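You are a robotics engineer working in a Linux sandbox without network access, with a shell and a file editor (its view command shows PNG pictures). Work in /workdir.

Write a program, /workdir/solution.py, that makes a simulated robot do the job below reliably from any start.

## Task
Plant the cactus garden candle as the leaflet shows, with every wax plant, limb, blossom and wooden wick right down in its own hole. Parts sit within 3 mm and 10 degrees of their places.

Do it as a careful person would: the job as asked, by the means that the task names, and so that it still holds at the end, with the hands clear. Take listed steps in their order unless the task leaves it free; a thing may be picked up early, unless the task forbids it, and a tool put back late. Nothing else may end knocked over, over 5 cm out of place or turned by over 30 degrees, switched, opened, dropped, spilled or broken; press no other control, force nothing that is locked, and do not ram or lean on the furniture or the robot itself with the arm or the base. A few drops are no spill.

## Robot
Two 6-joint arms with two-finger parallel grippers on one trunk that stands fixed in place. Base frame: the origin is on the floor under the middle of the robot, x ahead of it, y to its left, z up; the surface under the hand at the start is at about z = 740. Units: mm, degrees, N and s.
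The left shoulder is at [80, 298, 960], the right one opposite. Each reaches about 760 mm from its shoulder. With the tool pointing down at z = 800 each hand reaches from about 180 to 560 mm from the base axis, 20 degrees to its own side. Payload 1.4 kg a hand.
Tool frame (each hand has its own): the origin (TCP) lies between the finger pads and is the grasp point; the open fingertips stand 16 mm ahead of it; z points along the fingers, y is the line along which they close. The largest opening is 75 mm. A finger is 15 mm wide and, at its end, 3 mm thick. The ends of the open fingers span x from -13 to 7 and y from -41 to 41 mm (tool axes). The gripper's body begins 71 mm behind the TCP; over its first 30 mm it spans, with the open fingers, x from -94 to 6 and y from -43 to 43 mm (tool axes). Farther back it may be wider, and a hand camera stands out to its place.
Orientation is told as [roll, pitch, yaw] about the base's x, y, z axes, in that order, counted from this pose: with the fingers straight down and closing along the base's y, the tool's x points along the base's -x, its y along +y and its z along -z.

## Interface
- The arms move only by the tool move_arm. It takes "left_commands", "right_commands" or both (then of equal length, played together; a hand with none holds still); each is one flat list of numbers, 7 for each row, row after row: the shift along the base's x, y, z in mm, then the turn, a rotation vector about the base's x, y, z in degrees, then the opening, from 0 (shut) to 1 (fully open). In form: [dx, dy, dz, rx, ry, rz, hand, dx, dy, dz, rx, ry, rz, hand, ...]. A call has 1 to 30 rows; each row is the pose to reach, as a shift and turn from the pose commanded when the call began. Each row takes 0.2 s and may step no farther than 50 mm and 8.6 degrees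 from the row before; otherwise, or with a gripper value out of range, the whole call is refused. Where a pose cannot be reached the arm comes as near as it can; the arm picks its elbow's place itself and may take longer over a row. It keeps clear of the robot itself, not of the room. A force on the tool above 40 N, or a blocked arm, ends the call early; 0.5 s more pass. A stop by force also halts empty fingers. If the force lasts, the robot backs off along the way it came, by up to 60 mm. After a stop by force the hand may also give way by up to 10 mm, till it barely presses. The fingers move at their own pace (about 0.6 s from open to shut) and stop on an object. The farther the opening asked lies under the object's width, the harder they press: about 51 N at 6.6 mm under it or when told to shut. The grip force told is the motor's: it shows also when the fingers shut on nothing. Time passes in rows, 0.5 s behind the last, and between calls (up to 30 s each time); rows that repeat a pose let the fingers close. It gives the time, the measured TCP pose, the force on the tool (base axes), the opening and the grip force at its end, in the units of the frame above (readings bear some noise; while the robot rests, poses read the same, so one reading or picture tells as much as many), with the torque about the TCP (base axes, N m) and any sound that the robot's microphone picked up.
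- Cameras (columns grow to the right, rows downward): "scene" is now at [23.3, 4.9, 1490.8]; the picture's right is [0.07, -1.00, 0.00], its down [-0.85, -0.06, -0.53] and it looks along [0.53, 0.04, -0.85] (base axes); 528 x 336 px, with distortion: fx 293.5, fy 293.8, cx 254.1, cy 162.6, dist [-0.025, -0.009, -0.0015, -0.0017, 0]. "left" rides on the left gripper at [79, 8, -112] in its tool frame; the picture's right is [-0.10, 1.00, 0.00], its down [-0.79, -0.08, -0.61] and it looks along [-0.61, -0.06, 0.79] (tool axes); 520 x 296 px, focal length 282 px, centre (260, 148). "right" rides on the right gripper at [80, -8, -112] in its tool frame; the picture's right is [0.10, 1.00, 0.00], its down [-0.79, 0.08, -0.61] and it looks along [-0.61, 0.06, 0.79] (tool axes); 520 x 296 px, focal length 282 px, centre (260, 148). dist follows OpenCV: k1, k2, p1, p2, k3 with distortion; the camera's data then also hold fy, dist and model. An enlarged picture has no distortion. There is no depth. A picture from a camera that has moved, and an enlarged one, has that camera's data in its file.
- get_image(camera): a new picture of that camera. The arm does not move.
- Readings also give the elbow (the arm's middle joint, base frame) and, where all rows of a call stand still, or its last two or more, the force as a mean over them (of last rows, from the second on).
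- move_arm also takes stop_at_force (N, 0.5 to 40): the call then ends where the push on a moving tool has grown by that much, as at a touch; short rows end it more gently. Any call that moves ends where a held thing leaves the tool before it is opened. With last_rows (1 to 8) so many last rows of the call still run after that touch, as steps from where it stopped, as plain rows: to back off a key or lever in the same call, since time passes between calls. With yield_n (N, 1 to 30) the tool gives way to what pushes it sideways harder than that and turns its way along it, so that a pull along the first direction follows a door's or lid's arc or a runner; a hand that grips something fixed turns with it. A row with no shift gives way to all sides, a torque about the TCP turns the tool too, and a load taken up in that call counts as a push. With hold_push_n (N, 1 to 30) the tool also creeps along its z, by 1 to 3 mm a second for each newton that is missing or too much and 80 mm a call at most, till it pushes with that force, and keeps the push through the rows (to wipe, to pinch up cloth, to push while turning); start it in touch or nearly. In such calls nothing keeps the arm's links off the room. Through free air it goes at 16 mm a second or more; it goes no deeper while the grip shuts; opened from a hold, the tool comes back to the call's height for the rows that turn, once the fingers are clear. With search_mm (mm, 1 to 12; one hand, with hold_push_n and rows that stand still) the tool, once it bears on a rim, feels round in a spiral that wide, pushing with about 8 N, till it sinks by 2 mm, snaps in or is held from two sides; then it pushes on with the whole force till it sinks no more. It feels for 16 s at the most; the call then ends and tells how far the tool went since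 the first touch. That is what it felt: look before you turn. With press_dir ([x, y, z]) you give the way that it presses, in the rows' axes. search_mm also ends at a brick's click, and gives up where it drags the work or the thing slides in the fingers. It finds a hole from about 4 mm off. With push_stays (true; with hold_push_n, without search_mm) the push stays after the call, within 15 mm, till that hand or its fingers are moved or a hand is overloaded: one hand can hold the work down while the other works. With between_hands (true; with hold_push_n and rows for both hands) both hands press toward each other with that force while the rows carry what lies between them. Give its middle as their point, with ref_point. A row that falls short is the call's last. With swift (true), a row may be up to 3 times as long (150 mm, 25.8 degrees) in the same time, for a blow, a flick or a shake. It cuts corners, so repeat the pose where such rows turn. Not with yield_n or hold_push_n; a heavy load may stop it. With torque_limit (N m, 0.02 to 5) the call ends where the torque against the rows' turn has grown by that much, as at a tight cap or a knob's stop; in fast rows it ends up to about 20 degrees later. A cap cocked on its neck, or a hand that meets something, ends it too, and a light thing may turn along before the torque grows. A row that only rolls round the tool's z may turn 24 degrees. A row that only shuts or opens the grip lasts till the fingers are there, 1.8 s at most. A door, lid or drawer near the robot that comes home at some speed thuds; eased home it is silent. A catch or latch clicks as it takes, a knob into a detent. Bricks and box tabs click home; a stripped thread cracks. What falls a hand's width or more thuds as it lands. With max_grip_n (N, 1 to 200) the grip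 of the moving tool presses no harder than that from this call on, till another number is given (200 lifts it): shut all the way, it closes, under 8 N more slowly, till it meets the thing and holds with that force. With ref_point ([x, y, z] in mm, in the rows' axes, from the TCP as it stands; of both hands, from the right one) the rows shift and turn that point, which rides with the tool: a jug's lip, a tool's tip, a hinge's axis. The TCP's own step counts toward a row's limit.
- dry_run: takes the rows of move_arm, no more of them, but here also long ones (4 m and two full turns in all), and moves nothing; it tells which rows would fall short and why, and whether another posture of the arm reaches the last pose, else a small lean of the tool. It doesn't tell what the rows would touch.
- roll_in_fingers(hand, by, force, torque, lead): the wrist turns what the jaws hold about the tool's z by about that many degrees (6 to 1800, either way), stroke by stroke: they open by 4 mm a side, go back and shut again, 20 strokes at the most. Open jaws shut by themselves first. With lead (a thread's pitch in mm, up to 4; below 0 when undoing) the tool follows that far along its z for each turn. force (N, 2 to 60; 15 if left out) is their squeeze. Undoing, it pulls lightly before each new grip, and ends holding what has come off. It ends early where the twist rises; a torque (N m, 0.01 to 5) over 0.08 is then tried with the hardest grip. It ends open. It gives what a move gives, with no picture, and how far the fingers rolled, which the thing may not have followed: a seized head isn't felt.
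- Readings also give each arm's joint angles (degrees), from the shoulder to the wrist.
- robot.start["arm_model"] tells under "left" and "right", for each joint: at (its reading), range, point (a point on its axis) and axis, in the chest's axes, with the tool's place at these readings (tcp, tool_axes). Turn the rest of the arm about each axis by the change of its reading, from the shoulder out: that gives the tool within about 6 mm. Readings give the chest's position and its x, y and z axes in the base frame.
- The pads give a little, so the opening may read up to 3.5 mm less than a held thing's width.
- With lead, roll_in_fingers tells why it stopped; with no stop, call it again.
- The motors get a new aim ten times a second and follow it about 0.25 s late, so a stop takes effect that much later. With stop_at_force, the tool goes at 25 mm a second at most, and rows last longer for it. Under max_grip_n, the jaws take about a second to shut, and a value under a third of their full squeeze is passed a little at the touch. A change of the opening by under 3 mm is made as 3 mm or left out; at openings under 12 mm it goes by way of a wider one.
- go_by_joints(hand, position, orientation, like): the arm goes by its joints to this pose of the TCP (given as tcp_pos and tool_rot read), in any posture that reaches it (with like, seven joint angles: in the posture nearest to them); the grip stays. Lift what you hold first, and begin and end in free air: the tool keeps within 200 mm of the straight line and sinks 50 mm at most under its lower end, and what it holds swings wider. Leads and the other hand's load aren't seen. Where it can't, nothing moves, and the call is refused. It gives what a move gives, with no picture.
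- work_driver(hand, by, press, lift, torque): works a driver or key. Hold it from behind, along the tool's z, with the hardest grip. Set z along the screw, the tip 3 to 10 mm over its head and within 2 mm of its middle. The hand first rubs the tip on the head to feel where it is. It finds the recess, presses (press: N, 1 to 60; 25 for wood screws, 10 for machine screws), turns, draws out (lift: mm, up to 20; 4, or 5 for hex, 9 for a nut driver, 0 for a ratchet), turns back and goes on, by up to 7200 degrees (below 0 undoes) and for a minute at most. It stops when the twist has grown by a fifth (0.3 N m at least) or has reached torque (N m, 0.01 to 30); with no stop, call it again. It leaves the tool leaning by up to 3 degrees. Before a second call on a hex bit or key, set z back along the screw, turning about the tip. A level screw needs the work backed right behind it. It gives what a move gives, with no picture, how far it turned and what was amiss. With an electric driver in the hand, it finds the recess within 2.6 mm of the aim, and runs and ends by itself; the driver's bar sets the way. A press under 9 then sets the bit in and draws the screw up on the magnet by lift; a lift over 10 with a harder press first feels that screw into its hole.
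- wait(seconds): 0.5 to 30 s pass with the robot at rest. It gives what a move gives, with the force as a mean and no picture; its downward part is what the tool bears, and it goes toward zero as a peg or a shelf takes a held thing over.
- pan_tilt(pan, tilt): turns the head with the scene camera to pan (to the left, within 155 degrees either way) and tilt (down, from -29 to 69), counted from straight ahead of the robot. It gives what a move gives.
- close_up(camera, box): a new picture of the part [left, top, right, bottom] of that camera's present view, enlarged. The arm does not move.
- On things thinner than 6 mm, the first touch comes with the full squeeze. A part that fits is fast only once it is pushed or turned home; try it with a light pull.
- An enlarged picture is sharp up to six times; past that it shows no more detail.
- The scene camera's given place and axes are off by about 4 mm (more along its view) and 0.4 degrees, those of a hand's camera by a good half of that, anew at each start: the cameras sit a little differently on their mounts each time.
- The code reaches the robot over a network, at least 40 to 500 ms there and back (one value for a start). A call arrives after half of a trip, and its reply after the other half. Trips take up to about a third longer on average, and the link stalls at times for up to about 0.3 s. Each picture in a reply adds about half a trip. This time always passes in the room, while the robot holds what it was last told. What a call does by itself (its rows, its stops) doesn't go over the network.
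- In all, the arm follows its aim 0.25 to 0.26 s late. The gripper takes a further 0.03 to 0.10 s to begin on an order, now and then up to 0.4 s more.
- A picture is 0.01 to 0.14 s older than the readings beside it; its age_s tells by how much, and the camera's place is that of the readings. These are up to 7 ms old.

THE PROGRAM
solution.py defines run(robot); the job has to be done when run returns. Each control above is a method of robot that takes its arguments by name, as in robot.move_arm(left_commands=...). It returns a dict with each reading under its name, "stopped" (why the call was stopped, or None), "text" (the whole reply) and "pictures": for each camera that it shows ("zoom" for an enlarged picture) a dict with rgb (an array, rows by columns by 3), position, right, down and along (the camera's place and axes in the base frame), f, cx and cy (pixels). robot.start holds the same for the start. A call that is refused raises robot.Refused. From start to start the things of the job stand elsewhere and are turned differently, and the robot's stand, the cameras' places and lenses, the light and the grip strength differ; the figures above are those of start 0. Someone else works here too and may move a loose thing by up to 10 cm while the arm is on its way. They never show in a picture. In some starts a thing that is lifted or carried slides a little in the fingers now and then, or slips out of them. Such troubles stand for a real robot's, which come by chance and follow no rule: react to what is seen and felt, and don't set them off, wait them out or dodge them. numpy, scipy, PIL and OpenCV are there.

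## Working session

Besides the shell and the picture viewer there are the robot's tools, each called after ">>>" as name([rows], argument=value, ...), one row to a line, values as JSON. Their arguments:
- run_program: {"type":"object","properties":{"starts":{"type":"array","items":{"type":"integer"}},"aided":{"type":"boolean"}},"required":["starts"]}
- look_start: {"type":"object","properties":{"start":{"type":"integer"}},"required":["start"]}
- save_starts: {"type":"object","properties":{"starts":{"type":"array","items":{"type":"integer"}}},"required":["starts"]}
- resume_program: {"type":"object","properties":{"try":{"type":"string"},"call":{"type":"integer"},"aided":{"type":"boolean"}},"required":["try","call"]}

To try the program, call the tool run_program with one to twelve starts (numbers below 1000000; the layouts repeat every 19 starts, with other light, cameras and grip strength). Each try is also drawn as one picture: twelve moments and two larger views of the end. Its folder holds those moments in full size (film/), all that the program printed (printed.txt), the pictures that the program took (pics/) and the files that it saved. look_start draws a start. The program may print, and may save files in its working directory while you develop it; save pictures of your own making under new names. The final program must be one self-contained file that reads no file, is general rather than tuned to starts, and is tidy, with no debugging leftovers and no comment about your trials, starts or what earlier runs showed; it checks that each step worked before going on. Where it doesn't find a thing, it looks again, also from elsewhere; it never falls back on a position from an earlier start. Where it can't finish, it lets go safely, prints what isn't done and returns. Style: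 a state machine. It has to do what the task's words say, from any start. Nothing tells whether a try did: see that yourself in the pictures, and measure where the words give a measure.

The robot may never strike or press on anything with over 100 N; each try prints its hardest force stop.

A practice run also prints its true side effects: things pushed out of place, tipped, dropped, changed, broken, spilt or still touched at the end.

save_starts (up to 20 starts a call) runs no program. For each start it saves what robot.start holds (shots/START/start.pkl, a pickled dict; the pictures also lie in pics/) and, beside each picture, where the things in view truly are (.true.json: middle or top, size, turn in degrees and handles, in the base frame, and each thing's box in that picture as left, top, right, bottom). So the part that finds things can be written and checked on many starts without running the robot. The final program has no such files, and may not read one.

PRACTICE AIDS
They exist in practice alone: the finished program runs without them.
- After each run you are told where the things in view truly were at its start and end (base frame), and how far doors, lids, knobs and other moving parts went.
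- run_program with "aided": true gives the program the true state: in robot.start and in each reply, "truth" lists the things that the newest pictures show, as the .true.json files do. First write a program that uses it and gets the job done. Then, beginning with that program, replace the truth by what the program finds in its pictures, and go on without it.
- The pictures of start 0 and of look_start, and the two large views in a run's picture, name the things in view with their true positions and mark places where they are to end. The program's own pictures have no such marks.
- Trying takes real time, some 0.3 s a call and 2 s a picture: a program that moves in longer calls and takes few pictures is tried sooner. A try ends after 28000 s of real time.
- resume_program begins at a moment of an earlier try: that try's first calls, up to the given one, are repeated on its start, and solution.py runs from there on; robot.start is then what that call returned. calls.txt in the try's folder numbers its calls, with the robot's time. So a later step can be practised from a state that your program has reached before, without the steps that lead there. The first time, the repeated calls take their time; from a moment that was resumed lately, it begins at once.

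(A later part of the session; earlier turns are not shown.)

>>> run_program(starts=[5,6,8,9,10,11,12,13,14,16,17,18])

```text
start 5: the program ran to its end; ended at 330 s after 243 calls; force stops 0; side effects: none; picture: runs/024_start5/film.png
truly, at the start (base frame, mm): large barrel cactus middle [603.0, 280.0, 777.0], turned -90.0 degrees; tall cactus trunk middle [603.0, 355.0, 802.0], turned 0.0 degrees; small barrel cactus middle [697.0, 529.0, 758.0], turned 91.0 degrees; large cactus pad middle [603.0, -120.0, 785.0], turned 0.0 degrees; cactus arm middle [518.0, -219.0, 769.0], turned 130.0 degrees; cactus arm middle [660.0, -158.0, 769.0], turned 102.0 degrees; small cactus pad middle [508.0, 275.0, 774.0], turned -90.0 degrees; small cactus pad middle [508.0, 350.0, 774.0], turned -90.0 degrees; pink blossom middle [540.0, 388.0, 760.0], turned -13.0 degrees; yellow blossom middle [439.0, -78.0, 760.0], turned -12.0 degrees; orange blossom middle [515.0, -167.0, 760.0], turned 11.0 degrees; purple rosette middle [547.0, -284.0, 763.0], turned 151.0 degrees; green rosette middle [411.0, 95.0, 762.0], turned -33.0 degrees; red rosette middle [521.0, 484.0, 754.0], turned 134.0 degrees; blue rosette middle [417.0, 318.0, 762.0], turned 18.0 degrees; white rosette middle [383.0, -151.0, 762.0], turned -122.0 degrees
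truly, at the end (base frame, mm): large barrel cactus middle [603.0, 280.0, 777.0], turned -90.0 degrees; tall cactus trunk middle [603.0, 355.0, 802.0], turned 0.0 degrees; small barrel cactus middle [697.0, 529.0, 758.0], turned 91.0 degrees; large cactus pad middle [603.0, -120.0, 785.0], turned 0.0 degrees; cactus arm middle [518.0, -219.0, 769.0], turned 130.0 degrees; cactus arm middle [660.0, -158.0, 769.0], turned 102.0 degrees; small cactus pad middle [508.0, 275.0, 774.0], turned -90.0 degrees; small cactus pad middle [508.0, 350.0, 774.0], turned -90.0 degrees; yellow blossom middle [439.0, -78.0, 760.0], turned -12.0 degrees; orange blossom middle [515.0, -167.0, 760.0], turned 11.0 degrees; purple rosette middle [547.0, -284.0, 763.0], turned 151.0 degrees; green rosette middle [411.0, 95.0, 762.0], turned -33.0 degrees; red rosette middle [521.0, 484.0, 754.0], turned 134.0 degrees; blue rosette middle [417.0, 318.0, 762.0], turned 18.0 degrees; white rosette middle [383.0, -151.0, 762.0], turned -122.0 degrees; wooden wick middle [413.0, -195.0, 769.0], turned -90.0 degrees
audit lost [] cpu 71 t 328.0

start 6: the program ran to its end; ended at 306 s after 243 calls; force stops 0; side effects: none; picture: runs/024_start6/film.png
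truly, at the start (base frame, mm): large barrel cactus middle [653.0, 280.0, 777.0], turned -90.0 degrees; tall cactus trunk middle [436.0, 389.0, 765.0], turned -61.0 degrees; small barrel cactus middle [588.0, 411.0, 767.0], turned 107.0 degrees; large cactus pad middle [653.0, -120.0, 785.0], turned 0.0 degrees; cactus arm middle [484.0, -163.0, 769.0], turned -142.0 degrees; cactus arm middle [436.0, -100.0, 769.0], turned -159.0 degrees; small cactus pad middle [558.0, 275.0, 774.0], turned -90.0 degrees; small cactus pad middle [558.0, 350.0, 774.0], turned -90.0 degrees; pink blossom middle [509.0, 457.0, 760.0], turned 21.0 degrees; yellow blossom middle [495.0, -34.0, 760.0], turned -38.0 degrees; orange blossom middle [504.0, -212.0, 760.0], turned -66.0 degrees; purple rosette middle [703.0, -298.0, 763.0], turned 67.0 degrees; green rosette middle [394.0, 199.0, 762.0], turned 27.0 degrees; red rosette middle [486.0, 220.0, 763.0], turned -141.0 degrees; blue rosette middle [484.0, 457.0, 760.0], turned -173.0 degrees; white rosette middle [398.0, -259.0, 762.0], turned -142.0 degrees
truly, at the end (base frame, mm): large barrel cactus middle [653.0, 280.0, 777.0], turned -90.0 degrees; tall cactus trunk middle [436.0, 389.0, 765.0], turned -61.0 degrees; small barrel cactus middle [588.0, 411.0, 767.0], turned 107.0 degrees; large cactus pad middle [653.0, -120.0, 785.0], turned 0.0 degrees; cactus arm middle [484.0, -163.0, 769.0], turned -142.0 degrees; cactus arm middle [436.0, -100.0, 769.0], turned -159.0 degrees; small cactus pad middle [558.0, 275.0, 774.0], turned -90.0 degrees; small cactus pad middle [558.0, 350.0, 774.0], turned -90.0 degrees; pink blossom middle [509.0, 457.0, 760.0], turned 21.0 degrees; yellow blossom middle [495.0, -34.0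, 760.0], turned -38.0 degrees; orange blossom middle [504.0, -212.0, 760.0], turned -66.0 degrees; purple rosette middle [703.0, -298.0, 763.0], turned 67.0 degrees; green rosette middle [394.0, 199.0, 762.0], turned 27.0 degrees; red rosette middle [486.0, 220.0, 763.0], turned -141.0 degrees; blue rosette middle [484.0, 457.0, 760.0], turned -173.0 degrees; white rosette middle [398.0, -259.0, 762.0], turned -142.0 degrees
audit lost [] cpu 67 t 304.5

start 8: the program ran to its end; ended at 324 s after 255 calls; force stops 0; side effects: none; picture: runs/024_start8/film.png
truly, at the start (base frame, mm): large barrel cactus middle [693.0, 172.0, 763.0], turned 164.0 degrees; tall cactus trunk middle [363.0, 71.0, 762.0], turned 35.0 degrees; small barrel cactus middle [564.0, 207.0, 767.0], turned 12.0 degrees; large cactus pad middle [603.0, -220.0, 785.0], turned 0.0 degrees; cactus arm middle [593.0, -256.0, 769.0], turned 38.0 degrees; cactus arm middle [437.0, -416.0, 769.0], turned 116.0 degrees; small cactus pad middle [508.0, 175.0, 774.0], turned -90.0 degrees; small cactus pad middle [508.0, 250.0, 774.0], turned -90.0 degrees; pink blossom middle [473.0, 345.0, 760.0], turned 103.0 degrees; yellow blossom middle [450.0, -234.0, 760.0], turned -122.0 degrees; orange blossom middle [452.0, -286.0, 760.0], turned 171.0 degrees; purple rosette middle [649.0, -369.0, 763.0], turned -153.0 degrees; green rosette middle [634.0, 233.0, 760.0], turned -106.0 degrees; red rosette middle [443.0, 203.0, 763.0], turned 77.0 degrees; blue rosette middle [357.0, 236.0, 762.0], turned 30.0 degrees; white rosette middle [485.0, -413.0, 762.0], turned 11.0 degrees
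truly, at the end (base frame, mm): large barrel cactus middle [693.0, 172.0, 763.0], turned 164.0 degrees; tall cactus trunk middle [363.0, 71.0, 762.0], turned 35.0 degrees; small barrel cactus middle [564.0, 207.0, 767.0], turned 12.0 degrees; large cactus pad middle [603.0, -220.0, 785.0], turned 0.0 degrees; cactus arm middle [593.0, -256.0, 769.0], turned 38.0 degrees; cactus arm middle [437.0, -416.0, 769.0], turned 116.0 degrees; small cactus pad middle [508.0, 175.0, 774.0], turned -90.0 degrees; small cactus pad middle [508.0, 250.0, 774.0], turned -90.0 degrees; yellow blossom middle [450.0, -234.0, 760.0], turned -122.0 degrees; orange blossom middle [452.0, -286.0, 760.0], turned 171.0 degrees; purple rosette middle [649.0, -369.0, 763.0], turned -153.0 degrees; green rosette middle [634.0, 233.0, 760.0], turned -106.0 degrees; red rosette middle [443.0, 203.0, 763.0], turned 77.0 degrees; blue rosette middle [357.0, 236.0, 762.0], turned 30.0 degrees; white rosette middle [485.0, -413.0, 762.0], turned 11.0 degrees; wooden wick middle [413.0, -295.0, 769.0], turned -90.0 degrees
lead green [  38.13 -238.73  761.  ] 18 [('lime large pad', np.float64(1.04))]
lead orange [-110.47 -266.15  761.  ] 18 [('brown wick', np.float64(1.04))]
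audit lost [] cpu 71 t 322.9

start 9: the program ran to its end; ended at 356 s after 245 calls; force stops 0; side effects: none; picture: runs/024_start9/film.png
truly, at the start (base frame, mm): large barrel cactus middle [553.0, 180.0, 777.0], turned -90.0 degrees; tall cactus trunk middle [471.0, 376.0, 762.0], turned -56.0 degrees; small barrel cactus middle [589.0, 263.0, 767.0], turned 167.0 degrees; large cactus pad middle [553.0, -220.0, 785.0], turned 0.0 degrees; cactus arm middle [557.0, -250.0, 769.0], turned 167.0 degrees; cactus arm middle [338.0, -392.0, 769.0], turned -11.0 degrees; small cactus pad middle [458.0, 175.0, 774.0], turned -90.0 degrees; small cactus pad middle [458.0, 250.0, 774.0], turned -90.0 degrees; pink blossom middle [411.0, 339.0, 760.0], turned -137.0 degrees; yellow blossom middle [498.0, -195.0, 760.0], turned 97.0 degrees; orange blossom middle [505.0, -289.0, 760.0], turned -120.0 degrees; purple rosette middle [404.0, -264.0, 763.0], turned -72.0 degrees; green rosette middle [301.0, 10.0, 762.0], turned 122.0 degrees; red rosette middle [315.0, 148.0, 763.0], turned -92.0 degrees; blue rosette middle [339.0, 64.0, 762.0], turned -47.0 degrees; white rosette middle [401.0, -208.0, 762.0], turned -94.0 degrees
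truly, at the end (base frame, mm): large barrel cactus middle [553.0, 180.0, 777.0], turned -90.0 degrees; tall cactus trunk middle [471.0, 376.0, 762.0], turned -56.0 degrees; small barrel cactus middle [589.0, 263.0, 767.0], turned 167.0 degrees; large cactus pad middle [553.0, -220.0, 785.0], turned 0.0 degrees; cactus arm middle [557.0, -250.0, 769.0], turned 167.0 degrees; cactus arm middle [338.0, -392.0, 769.0], turned -11.0 degrees; small cactus pad middle [458.0, 175.0, 774.0], turned -90.0 degrees; small cactus pad middle [458.0, 250.0, 774.0], turned -90.0 degrees; pink blossom middle [411.0, 339.0, 760.0], turned -137.0 degrees; yellow blossom middle [498.0, -195.0, 760.0], turned 97.0 degrees; orange blossom middle [505.0, -289.0, 760.0], turned -120.0 degrees; purple rosette middle [404.0, -264.0, 763.0], turned -72.0 degrees; green rosette middle [301.0, 10.0, 762.0], turned 122.0 degrees; red rosette middle [315.0, 148.0, 763.0], turned -92.0 degrees; blue rosette middle [339.0, 64.0, 762.0], turned -47.0 degrees; white rosette middle [401.0, -208.0, 762.0], turned -94.0 degrees
lead green [  51.71 -232.63  761.  ] 18 [('lime large pad', np.float64(1.01))]
audit lost [] cpu 69 t 354.3

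start 10: the program ran to its end; ended at 370 s after 237 calls; force stops 0; side effects: none; picture: runs/024_start10/film.png
truly, at the start (base frame, mm): large barrel cactus middle [653.0, 180.0, 777.0], turned -90.0 degrees; tall cactus trunk middle [698.0, 252.0, 762.0], turned -52.0 degrees; small barrel cactus middle [662.0, 387.0, 758.0], turned 106.0 degrees; large cactus pad middle [653.0, -220.0, 785.0], turned 0.0 degrees; cactus arm middle [560.0, -409.0, 757.0], turned 180.0 degrees; cactus arm middle [513.0, -118.0, 769.0], turned 5.0 degrees; small cactus pad middle [558.0, 175.0, 774.0], turned -90.0 degrees; small cactus pad middle [558.0, 250.0, 774.0], turned -90.0 degrees; pink blossom middle [512.0, 323.0, 760.0], turned 10.0 degrees; yellow blossom middle [518.0, -256.0, 760.0], turned 58.0 degrees; orange blossom middle [558.0, -295.0, 765.0], turned -90.0 degrees; purple rosette middle [384.0, -182.0, 754.0], turned -155.0 degrees; green rosette middle [429.0, 216.0, 762.0], turned -56.0 degrees; red rosette middle [439.0, -33.0, 763.0], turned -4.0 degrees; blue rosette middle [589.0, 331.0, 762.0], turned -81.0 degrees; white rosette middle [400.0, -273.0, 762.0], turned 19.0 degrees
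truly, at the end (base frame, mm): large barrel cactus middle [653.0, 180.0, 777.0], turned -90.0 degrees; tall cactus trunk middle [698.0, 252.0, 762.0], turned -52.0 degrees; small barrel cactus middle [662.0, 387.0, 758.0], turned 106.0 degrees; large cactus pad middle [653.0, -220.0, 785.0], turned 0.0 degrees; cactus arm middle [560.0, -409.0, 757.0], turned 180.0 degrees; cactus arm middle [513.0, -118.0, 769.0], turned 5.0 degrees; small cactus pad middle [558.0, 175.0, 774.0], turned -90.0 degrees; small cactus pad middle [558.0, 250.0, 774.0], turned -90.0 degrees; pink blossom middle [512.0, 323.0, 760.0], turned 10.0 degrees; yellow blossom middle [518.0, -256.0, 760.0], turned 58.0 degrees; orange blossom middle [558.0, -295.0, 765.0], turned -90.0 degrees; purple rosette middle [384.0, -182.0, 754.0], turned -155.0 degrees; green rosette middle [429.0, 216.0, 762.0], turned -56.0 degrees; red rosette middle [439.0, -33.0, 763.0], turned -4.0 degrees; blue rosette middle [589.0, 331.0, 762.0], turned -81.0 degrees; white rosette middle [400.0, -273.0, 762.0], turned 19.0 degrees
audit lost [] cpu 72 t 367.7

start 11: the program ran to its end; ended at 294 s after 258 calls; force stops 0; side effects: none; picture: runs/024_start11/film.png
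truly, at the start (base frame, mm): large barrel cactus middle [608.0, 178.0, 772.0], turned 89.0 degrees; tall cactus trunk middle [398.0, 337.0, 762.0], turned 94.0 degrees; small barrel cactus middle [706.0, 352.0, 767.0], turned 98.0 degrees; large cactus pad middle [653.0, -220.0, 785.0], turned 0.0 degrees; cactus arm middle [389.0, -145.0, 760.0], turned 73.0 degrees; cactus arm middle [499.0, -188.0, 769.0], turned 148.0 degrees; small cactus pad middle [558.0, 175.0, 774.0], turned -90.0 degrees; small cactus pad middle [558.0, 250.0, 774.0], turned -90.0 degrees; pink blossom middle [575.0, 366.0, 760.0], turned 93.0 degrees; orange blossom middle [527.0, -310.0, 760.0], turned -40.0 degrees; purple rosette middle [399.0, -382.0, 763.0], turned 168.0 degrees; green rosette middle [405.0, 170.0, 762.0], turned -64.0 degrees; red rosette middle [419.0, 78.0, 763.0], turned -123.0 degrees; blue rosette middle [586.0, 326.0, 762.0], turned -91.0 degrees; white rosette middle [427.0, -220.0, 762.0], turned -120.0 degrees; wooden wick middle [463.0, -295.0, 769.0], turned -90.0 degrees
truly, at the end (base frame, mm): large barrel cactus middle [608.0, 178.0, 772.0], turned 89.0 degrees; tall cactus trunk middle [398.0, 337.0, 762.0], turned 94.0 degrees; small barrel cactus middle [706.0, 352.0, 767.0], turned 98.0 degrees; large cactus pad middle [653.0, -220.0, 785.0], turned 0.0 degrees; cactus arm middle [389.0, -145.0, 760.0], turned 73.0 degrees; cactus arm middle [499.0, -188.0, 769.0], turned 148.0 degrees; small cactus pad middle [558.0, 175.0, 774.0], turned -90.0 degrees; small cactus pad middle [558.0, 250.0, 774.0], turned -90.0 degrees; pink blossom middle [575.0, 366.0, 760.0], turned 93.0 degrees; yellow blossom middle [534.0, -235.0, 760.0], turned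 28.0 degrees; orange blossom middle [527.0, -310.0, 760.0], turned -40.0 degrees; purple rosette middle [399.0, -382.0, 763.0], turned 168.0 degrees; green rosette middle [405.0, 170.0, 762.0], turned -64.0 degrees; red rosette middle [419.0, 78.0, 763.0], turned -123.0 degrees; blue rosette middle [586.0, 326.0, 762.0], turned -91.0 degrees; white rosette middle [427.0, -220.0, 762.0], turned -120.0 degrees
audit lost [] cpu 79 t 294.0

start 12: the program ran to its end; ended at 297 s after 262 calls; force stops 0; side effects: none; picture: runs/024_start12/film.png
truly, at the start (base frame, mm): large barrel cactus middle [553.0, 80.0, 777.0], turned -90.0 degrees; tall cactus trunk middle [570.0, 180.0, 764.0], turned -99.0 degrees; small barrel cactus middle [553.0, 230.0, 772.0], turned -90.0 degrees; cactus arm middle [420.0, -279.0, 769.0], turned 172.0 degrees; cactus arm middle [482.0, -439.0, 769.0], turned 51.0 degrees; small cactus pad middle [458.0, 75.0, 774.0], turned -90.0 degrees; small cactus pad middle [458.0, 150.0, 774.0], turned -90.0 degrees; pink blossom middle [379.0, 275.0, 760.0], turned 31.0 degrees; yellow blossom middle [415.0, -220.0, 760.0], turned 127.0 degrees; orange blossom middle [392.0, -413.0, 760.0], turned -121.0 degrees; purple rosette middle [313.0, -298.0, 763.0], turned -21.0 degrees; green rosette middle [302.0, -137.0, 762.0], turned 13.0 degrees; red rosette middle [314.0, 76.0, 763.0], turned 178.0 degrees; blue rosette middle [501.0, 270.0, 762.0], turned -154.0 degrees; white rosette middle [405.0, -104.0, 762.0], turned 88.0 degrees; wooden wick middle [363.0, -395.0, 769.0], turned -90.0 degrees
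truly, at the end (base frame, mm): large barrel cactus middle [553.0, 80.0, 777.0], turned -90.0 degrees; tall cactus trunk middle [570.0, 180.0, 764.0], turned -99.0 degrees; small barrel cactus middle [553.0, 230.0, 772.0], turned -90.0 degrees; large cactus pad middle [553.0, -320.0, 785.0], turned 0.0 degrees; cactus arm middle [420.0, -279.0, 769.0], turned 172.0 degrees; cactus arm middle [482.0, -439.0, 769.0], turned 51.0 degrees; small cactus pad middle [458.0, 75.0, 774.0], turned -90.0 degrees; small cactus pad middle [458.0, 150.0, 774.0], turned -90.0 degrees; pink blossom middle [379.0, 275.0, 760.0], turned 31.0 degrees; yellow blossom middle [415.0, -220.0, 760.0], turned 127.0 degrees; orange blossom middle [392.0, -413.0, 760.0], turned -121.0 degrees; purple rosette middle [313.0, -298.0, 763.0], turned -21.0 degrees; green rosette middle [302.0, -137.0, 762.0], turned 13.0 degrees; red rosette middle [314.0, 76.0, 763.0], turned 178.0 degrees; blue rosette middle [501.0, 270.0, 762.0], turned -154.0 degrees; white rosette middle [405.0, -104.0, 762.0], turned 88.0 degrees
lead orange [-119.65 -292.04  761.  ] 18 [('brown wick', np.float64(0.82))]
audit lost [] cpu 90 t 297.1

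start 13: the program ran to its end; ended at 292 s after 252 calls; force stops 0; side effects: none; picture: runs/024_start13/film.png
truly, at the start (base frame, mm): large barrel cactus middle [544.0, 169.0, 772.0], turned -83.0 degrees; tall cactus trunk middle [646.0, 256.0, 762.0], turned 142.0 degrees; small barrel cactus middle [652.0, 370.0, 767.0], turned 66.0 degrees; large cactus pad middle [603.0, -220.0, 785.0], turned 0.0 degrees; cactus arm middle [414.0, -259.0, 757.0], turned -1.0 degrees; cactus arm middle [606.0, -251.0, 769.0], turned -80.0 degrees; small cactus pad middle [508.0, 175.0, 774.0], turned -90.0 degrees; small cactus pad middle [508.0, 250.0, 774.0], turned -90.0 degrees; yellow blossom middle [440.0, -153.0, 760.0], turned -171.0 degrees; orange blossom middle [439.0, -314.0, 760.0], turned 93.0 degrees; purple rosette middle [486.0, -402.0, 763.0], turned 0.0 degrees; green rosette middle [378.0, -58.0, 762.0], turned 11.0 degrees; red rosette middle [459.0, 116.0, 763.0], turned 112.0 degrees; blue rosette middle [372.0, 83.0, 762.0], turned -32.0 degrees; white rosette middle [363.0, -289.0, 762.0], turned -22.0 degrees; wooden wick middle [413.0, -370.0, 769.0], turned -90.0 degrees
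truly, at the end (base frame, mm): large barrel cactus middle [544.0, 169.0, 772.0], turned -83.0 degrees; tall cactus trunk middle [646.0, 256.0, 762.0], turned 142.0 degrees; small barrel cactus middle [652.0, 370.0, 767.0], turned 66.0 degrees; large cactus pad middle [603.0, -220.0, 785.0], turned 0.0 degrees; cactus arm middle [414.0, -259.0, 757.0], turned -1.0 degrees; cactus arm middle [606.0, -251.0, 769.0], turned -80.0 degrees; small cactus pad middle [508.0, 175.0, 774.0], turned -90.0 degrees; small cactus pad middle [508.0, 250.0, 774.0], turned -90.0 degrees; pink blossom middle [461.0, 281.0, 760.0], turned 62.0 degrees; yellow blossom middle [440.0, -153.0, 760.0], turned -171.0 degrees; orange blossom middle [439.0, -314.0, 760.0], turned 93.0 degrees; purple rosette middle [486.0, -402.0, 763.0], turned 0.0 degrees; green rosette middle [378.0, -58.0, 762.0], turned 11.0 degrees; red rosette middle [459.0, 116.0, 763.0], turned 112.0 degrees; blue rosette middle [372.0, 83.0, 762.0], turned -32.0 degrees; white rosette middle [363.0, -289.0, 762.0], turned -22.0 degrees
lead green [  51.58 -233.97  761.  ] 18 [('lime large pad', np.float64(0.84))]
audit lost [] cpu 79 t 291.7

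start 14: the program ran to its end; ended at 261 s after 241 calls; force stops 0; side effects: none; picture: runs/024_start14/film.png
truly, at the start (base frame, mm): large barrel cactus middle [683.0, 195.0, 771.0], turned -112.0 degrees; tall cactus trunk middle [442.0, 220.0, 764.0], turned 78.0 degrees; small barrel cactus middle [620.0, 330.0, 767.0], turned -165.0 degrees; large cactus pad middle [653.0, -220.0, 785.0], turned 0.0 degrees; cactus arm middle [598.0, -381.0, 769.0], turned 75.0 degrees; small cactus pad middle [558.0, 175.0, 774.0], turned -90.0 degrees; small cactus pad middle [558.0, 250.0, 774.0], turned -90.0 degrees; pink blossom middle [565.0, 384.0, 751.0], turned -154.0 degrees; yellow blossom middle [532.0, -209.0, 760.0], turned 66.0 degrees; orange blossom middle [542.0, -260.0, 760.0], turned -66.0 degrees; purple rosette middle [418.0, -140.0, 763.0], turned -150.0 degrees; green rosette middle [488.0, 26.0, 762.0], turned -40.0 degrees; red rosette middle [554.0, 283.0, 763.0], turned -114.0 degrees; blue rosette middle [498.0, 371.0, 762.0], turned 17.0 degrees; white rosette middle [474.0, -76.0, 762.0], turned -87.0 degrees; wooden wick middle [463.0, -295.0, 769.0], turned -90.0 degrees
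truly, at the end (base frame, mm): large barrel cactus middle [683.0, 195.0, 771.0], turned -112.0 degrees; tall cactus trunk middle [442.0, 220.0, 764.0], turned 78.0 degrees; small barrel cactus middle [620.0, 330.0, 767.0], turned -165.0 degrees; large cactus pad middle [653.0, -220.0, 785.0], turned 0.0 degrees; cactus arm middle [598.0, -381.0, 769.0], turned 75.0 degrees; cactus arm middle [604.0, -294.0, 757.0], turned 88.0 degrees; small cactus pad middle [558.0, 175.0, 774.0], turned -90.0 degrees; small cactus pad middle [558.0, 250.0, 774.0], turned -90.0 degrees; pink blossom middle [565.0, 384.0, 751.0], turned -154.0 degrees; yellow blossom middle [532.0, -209.0, 760.0], turned 66.0 degrees; orange blossom middle [542.0, -260.0, 760.0], turned -66.0 degrees; purple rosette middle [418.0, -140.0, 763.0], turned -150.0 degrees; green rosette middle [488.0, 26.0, 762.0], turned -40.0 degrees; red rosette middle [554.0, 283.0, 763.0], turned -114.0 degrees; blue rosette middle [498.0, 371.0, 762.0], turned 17.0 degrees; white rosette middle [474.0, -76.0, 762.0], turned -87.0 degrees
large barrel cactus [ 70. 215. 771.] d [-0.28  0.13  0.46] tilt 29 0 merit 0.94
pink blossom [-48. 404. 751.] d [-3.46 -3.63  4.24] tilt 0 0 merit 0.95
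audit lost [] cpu 69 t 260.2

start 16: the program ran to its end; ended at 298 s after 231 calls; force stops 0; side effects: none; picture: runs/024_start16/film.png
truly, at the start (base frame, mm): large barrel cactus middle [645.0, 271.0, 772.0], turned 89.0 degrees; tall cactus trunk middle [434.0, 121.0, 762.0], turned -4.0 degrees; small barrel cactus middle [660.0, 378.0, 767.0], turned 145.0 degrees; large cactus pad middle [603.0, -170.0, 785.0], turned 0.0 degrees; cactus arm middle [549.0, -288.0, 769.0], turned -101.0 degrees; cactus arm middle [574.0, -354.0, 769.0], turned 106.0 degrees; small cactus pad middle [508.0, 225.0, 774.0], turned -90.0 degrees; small cactus pad middle [508.0, 300.0, 774.0], turned -90.0 degrees; pink blossom middle [468.0, 404.0, 760.0], turned -33.0 degrees; yellow blossom middle [447.0, -221.0, 760.0], turned 107.0 degrees; orange blossom middle [475.0, -267.0, 760.0], turned -22.0 degrees; purple rosette middle [335.0, -349.0, 754.0], turned -70.0 degrees; green rosette middle [411.0, 63.0, 762.0], turned 14.0 degrees; red rosette middle [335.0, 373.0, 754.0], turned -139.0 degrees; blue rosette middle [441.0, 288.0, 760.0], turned 137.0 degrees; white rosette middle [472.0, -319.0, 762.0], turned -178.0 degrees
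truly, at the end (base frame, mm): large barrel cactus middle [645.0, 271.0, 772.0], turned 89.0 degrees; tall cactus trunk middle [434.0, 121.0, 762.0], turned -4.0 degrees; small barrel cactus middle [660.0, 378.0, 767.0], turned 145.0 degrees; large cactus pad middle [603.0, -170.0, 785.0], turned 0.0 degrees; cactus arm middle [549.0, -288.0, 769.0], turned -101.0 degrees; cactus arm middle [574.0, -354.0, 769.0], turned 106.0 degrees; small cactus pad middle [508.0, 225.0, 774.0], turned -90.0 degrees; small cactus pad middle [508.0, 300.0, 774.0], turned -90.0 degrees; pink blossom middle [468.0, 404.0, 760.0], turned -33.0 degrees; yellow blossom middle [447.0, -221.0, 760.0], turned 107.0 degrees; orange blossom middle [475.0, -267.0, 760.0], turned -22.0 degrees; purple rosette middle [335.0, -349.0, 754.0], turned -70.0 degrees; green rosette middle [411.0, 63.0, 762.0], turned 14.0 degrees; red rosette middle [335.0, 373.0, 754.0], turned -139.0 degrees; blue rosette middle [441.0, 288.0, 760.0], turned 137.0 degrees; white rosette middle [472.0, -319.0, 762.0], turned -178.0 degrees
audit lost [] cpu 69 t 296.7

start 17: the program ran to its end; ended at 304 s after 236 calls; force stops 0; side effects: none; picture: runs/024_start17/film.png
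truly, at the start (base frame, mm): large barrel cactus middle [541.0, 158.0, 771.0], turned 21.0 degrees; tall cactus trunk middle [553.0, 205.0, 802.0], turned 0.0 degrees; small barrel cactus middle [508.0, 260.0, 767.0], turned 130.0 degrees; large cactus pad middle [553.0, -270.0, 785.0], turned 0.0 degrees; cactus arm middle [603.0, -113.0, 769.0], turned -10.0 degrees; cactus arm middle [594.0, -305.0, 769.0], turned 12.0 degrees; small cactus pad middle [458.0, 125.0, 774.0], turned -90.0 degrees; small cactus pad middle [458.0, 200.0, 774.0], turned -90.0 degrees; pink blossom middle [418.0, 260.0, 760.0], turned -25.0 degrees; yellow blossom middle [410.0, -226.0, 760.0], turned 126.0 degrees; orange blossom middle [402.0, -328.0, 760.0], turned 176.0 degrees; purple rosette middle [341.0, -210.0, 763.0], turned 81.0 degrees; green rosette middle [457.0, 336.0, 753.0], turned 132.0 degrees; red rosette middle [287.0, 7.0, 754.0], turned 41.0 degrees; blue rosette middle [295.0, 278.0, 762.0], turned -65.0 degrees; white rosette middle [317.0, -96.0, 762.0], turned -5.0 degrees
truly, at the end (base frame, mm): large barrel cactus middle [541.0, 158.0, 771.0], turned 21.0 degrees; tall cactus trunk middle [553.0, 205.0, 802.0], turned 0.0 degrees; small barrel cactus middle [508.0, 260.0, 767.0], turned 130.0 degrees; large cactus pad middle [553.0, -270.0, 785.0], turned 0.0 degrees; cactus arm middle [603.0, -113.0, 769.0], turned -10.0 degrees; cactus arm middle [594.0, -305.0, 769.0], turned 12.0 degrees; small cactus pad middle [458.0, 125.0, 774.0], turned -90.0 degrees; small cactus pad middle [458.0, 200.0, 774.0], turned -90.0 degrees; pink blossom middle [418.0, 260.0, 760.0], turned -25.0 degrees; yellow blossom middle [410.0, -226.0, 760.0], turned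 126.0 degrees; orange blossom middle [402.0, -328.0, 760.0], turned 176.0 degrees; purple rosette middle [341.0, -210.0, 763.0], turned 81.0 degrees; green rosette middle [457.0, 336.0, 753.0], turned 132.0 degrees; red rosette middle [287.0, 7.0, 754.0], turned 41.0 degrees; blue rosette middle [295.0, 278.0, 762.0], turned -65.0 degrees; white rosette middle [317.0, -96.0, 762.0], turned -5.0 degrees
lead green [  89.29 -238.96  761.  ] 18 [('lime large pad', np.float64(0.96))]
audit lost [] cpu 76 t 302.8

start 18: the program ran to its end; ended at 311 s after 262 calls; force stops 0; side effects: none; picture: runs/024_start18/film.png
truly, at the start (base frame, mm): large barrel cactus middle [603.0, 180.0, 777.0], turned -90.0 degrees; tall cactus trunk middle [351.0, 364.0, 761.0], turned 75.0 degrees; small barrel cactus middle [577.0, 373.0, 767.0], turned 13.0 degrees; large cactus pad middle [603.0, -220.0, 785.0], turned 0.0 degrees; cactus arm middle [469.0, -250.0, 769.0], turned 121.0 degrees; cactus arm middle [313.0, -252.0, 748.0], turned 90.0 degrees; small cactus pad middle [508.0, 175.0, 774.0], turned -90.0 degrees; small cactus pad middle [508.0, 250.0, 774.0], turned -90.0 degrees; pink blossom middle [450.0, 389.0, 751.0], turned -22.0 degrees; yellow blossom middle [442.0, -138.0, 760.0], turned 8.0 degrees; orange blossom middle [448.0, -322.0, 760.0], turned -63.0 degrees; purple rosette middle [441.0, -76.0, 763.0], turned -57.0 degrees; green rosette middle [340.0, -53.0, 753.0], turned -58.0 degrees; red rosette middle [622.0, 303.0, 763.0], turned 136.0 degrees; blue rosette middle [613.0, 232.0, 760.0], turned -6.0 degrees; white rosette middle [458.0, -206.0, 762.0], turned -15.0 degrees
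truly, at the end (base frame, mm): large barrel cactus middle [603.0, 180.0, 777.0], turned -90.0 degrees; tall cactus trunk middle [351.0, 364.0, 761.0], turned 75.0 degrees; small barrel cactus middle [577.0, 373.0, 767.0], turned 13.0 degrees; large cactus pad middle [603.0, -220.0, 785.0], turned 0.0 degrees; cactus arm middle [469.0, -250.0, 769.0], turned 121.0 degrees; cactus arm middle [313.0, -252.0, 748.0], turned 90.0 degrees; small cactus pad middle [508.0, 175.0, 774.0], turned -90.0 degrees; small cactus pad middle [508.0, 250.0, 774.0], turned -90.0 degrees; pink blossom middle [450.0, 389.0, 751.0], turned -22.0 degrees; yellow blossom middle [442.0, -138.0, 760.0], turned 8.0 degrees; orange blossom middle [448.0, -322.0, 760.0], turned -63.0 degrees; purple rosette middle [441.0, -76.0, 763.0], turned -57.0 degrees; green rosette middle [340.0, -53.0, 753.0], turned -58.0 degrees; red rosette middle [622.0, 303.0, 763.0], turned 136.0 degrees; blue rosette middle [613.0, 232.0, 760.0], turned -6.0 degrees; white rosette middle [458.0, -206.0, 762.0], turned -15.0 degrees
lead orange [-114.63 -301.95  761.  ] 18 [('brown wick', np.float64(0.92))]
audit lost [] cpu 75 t 310.1
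```

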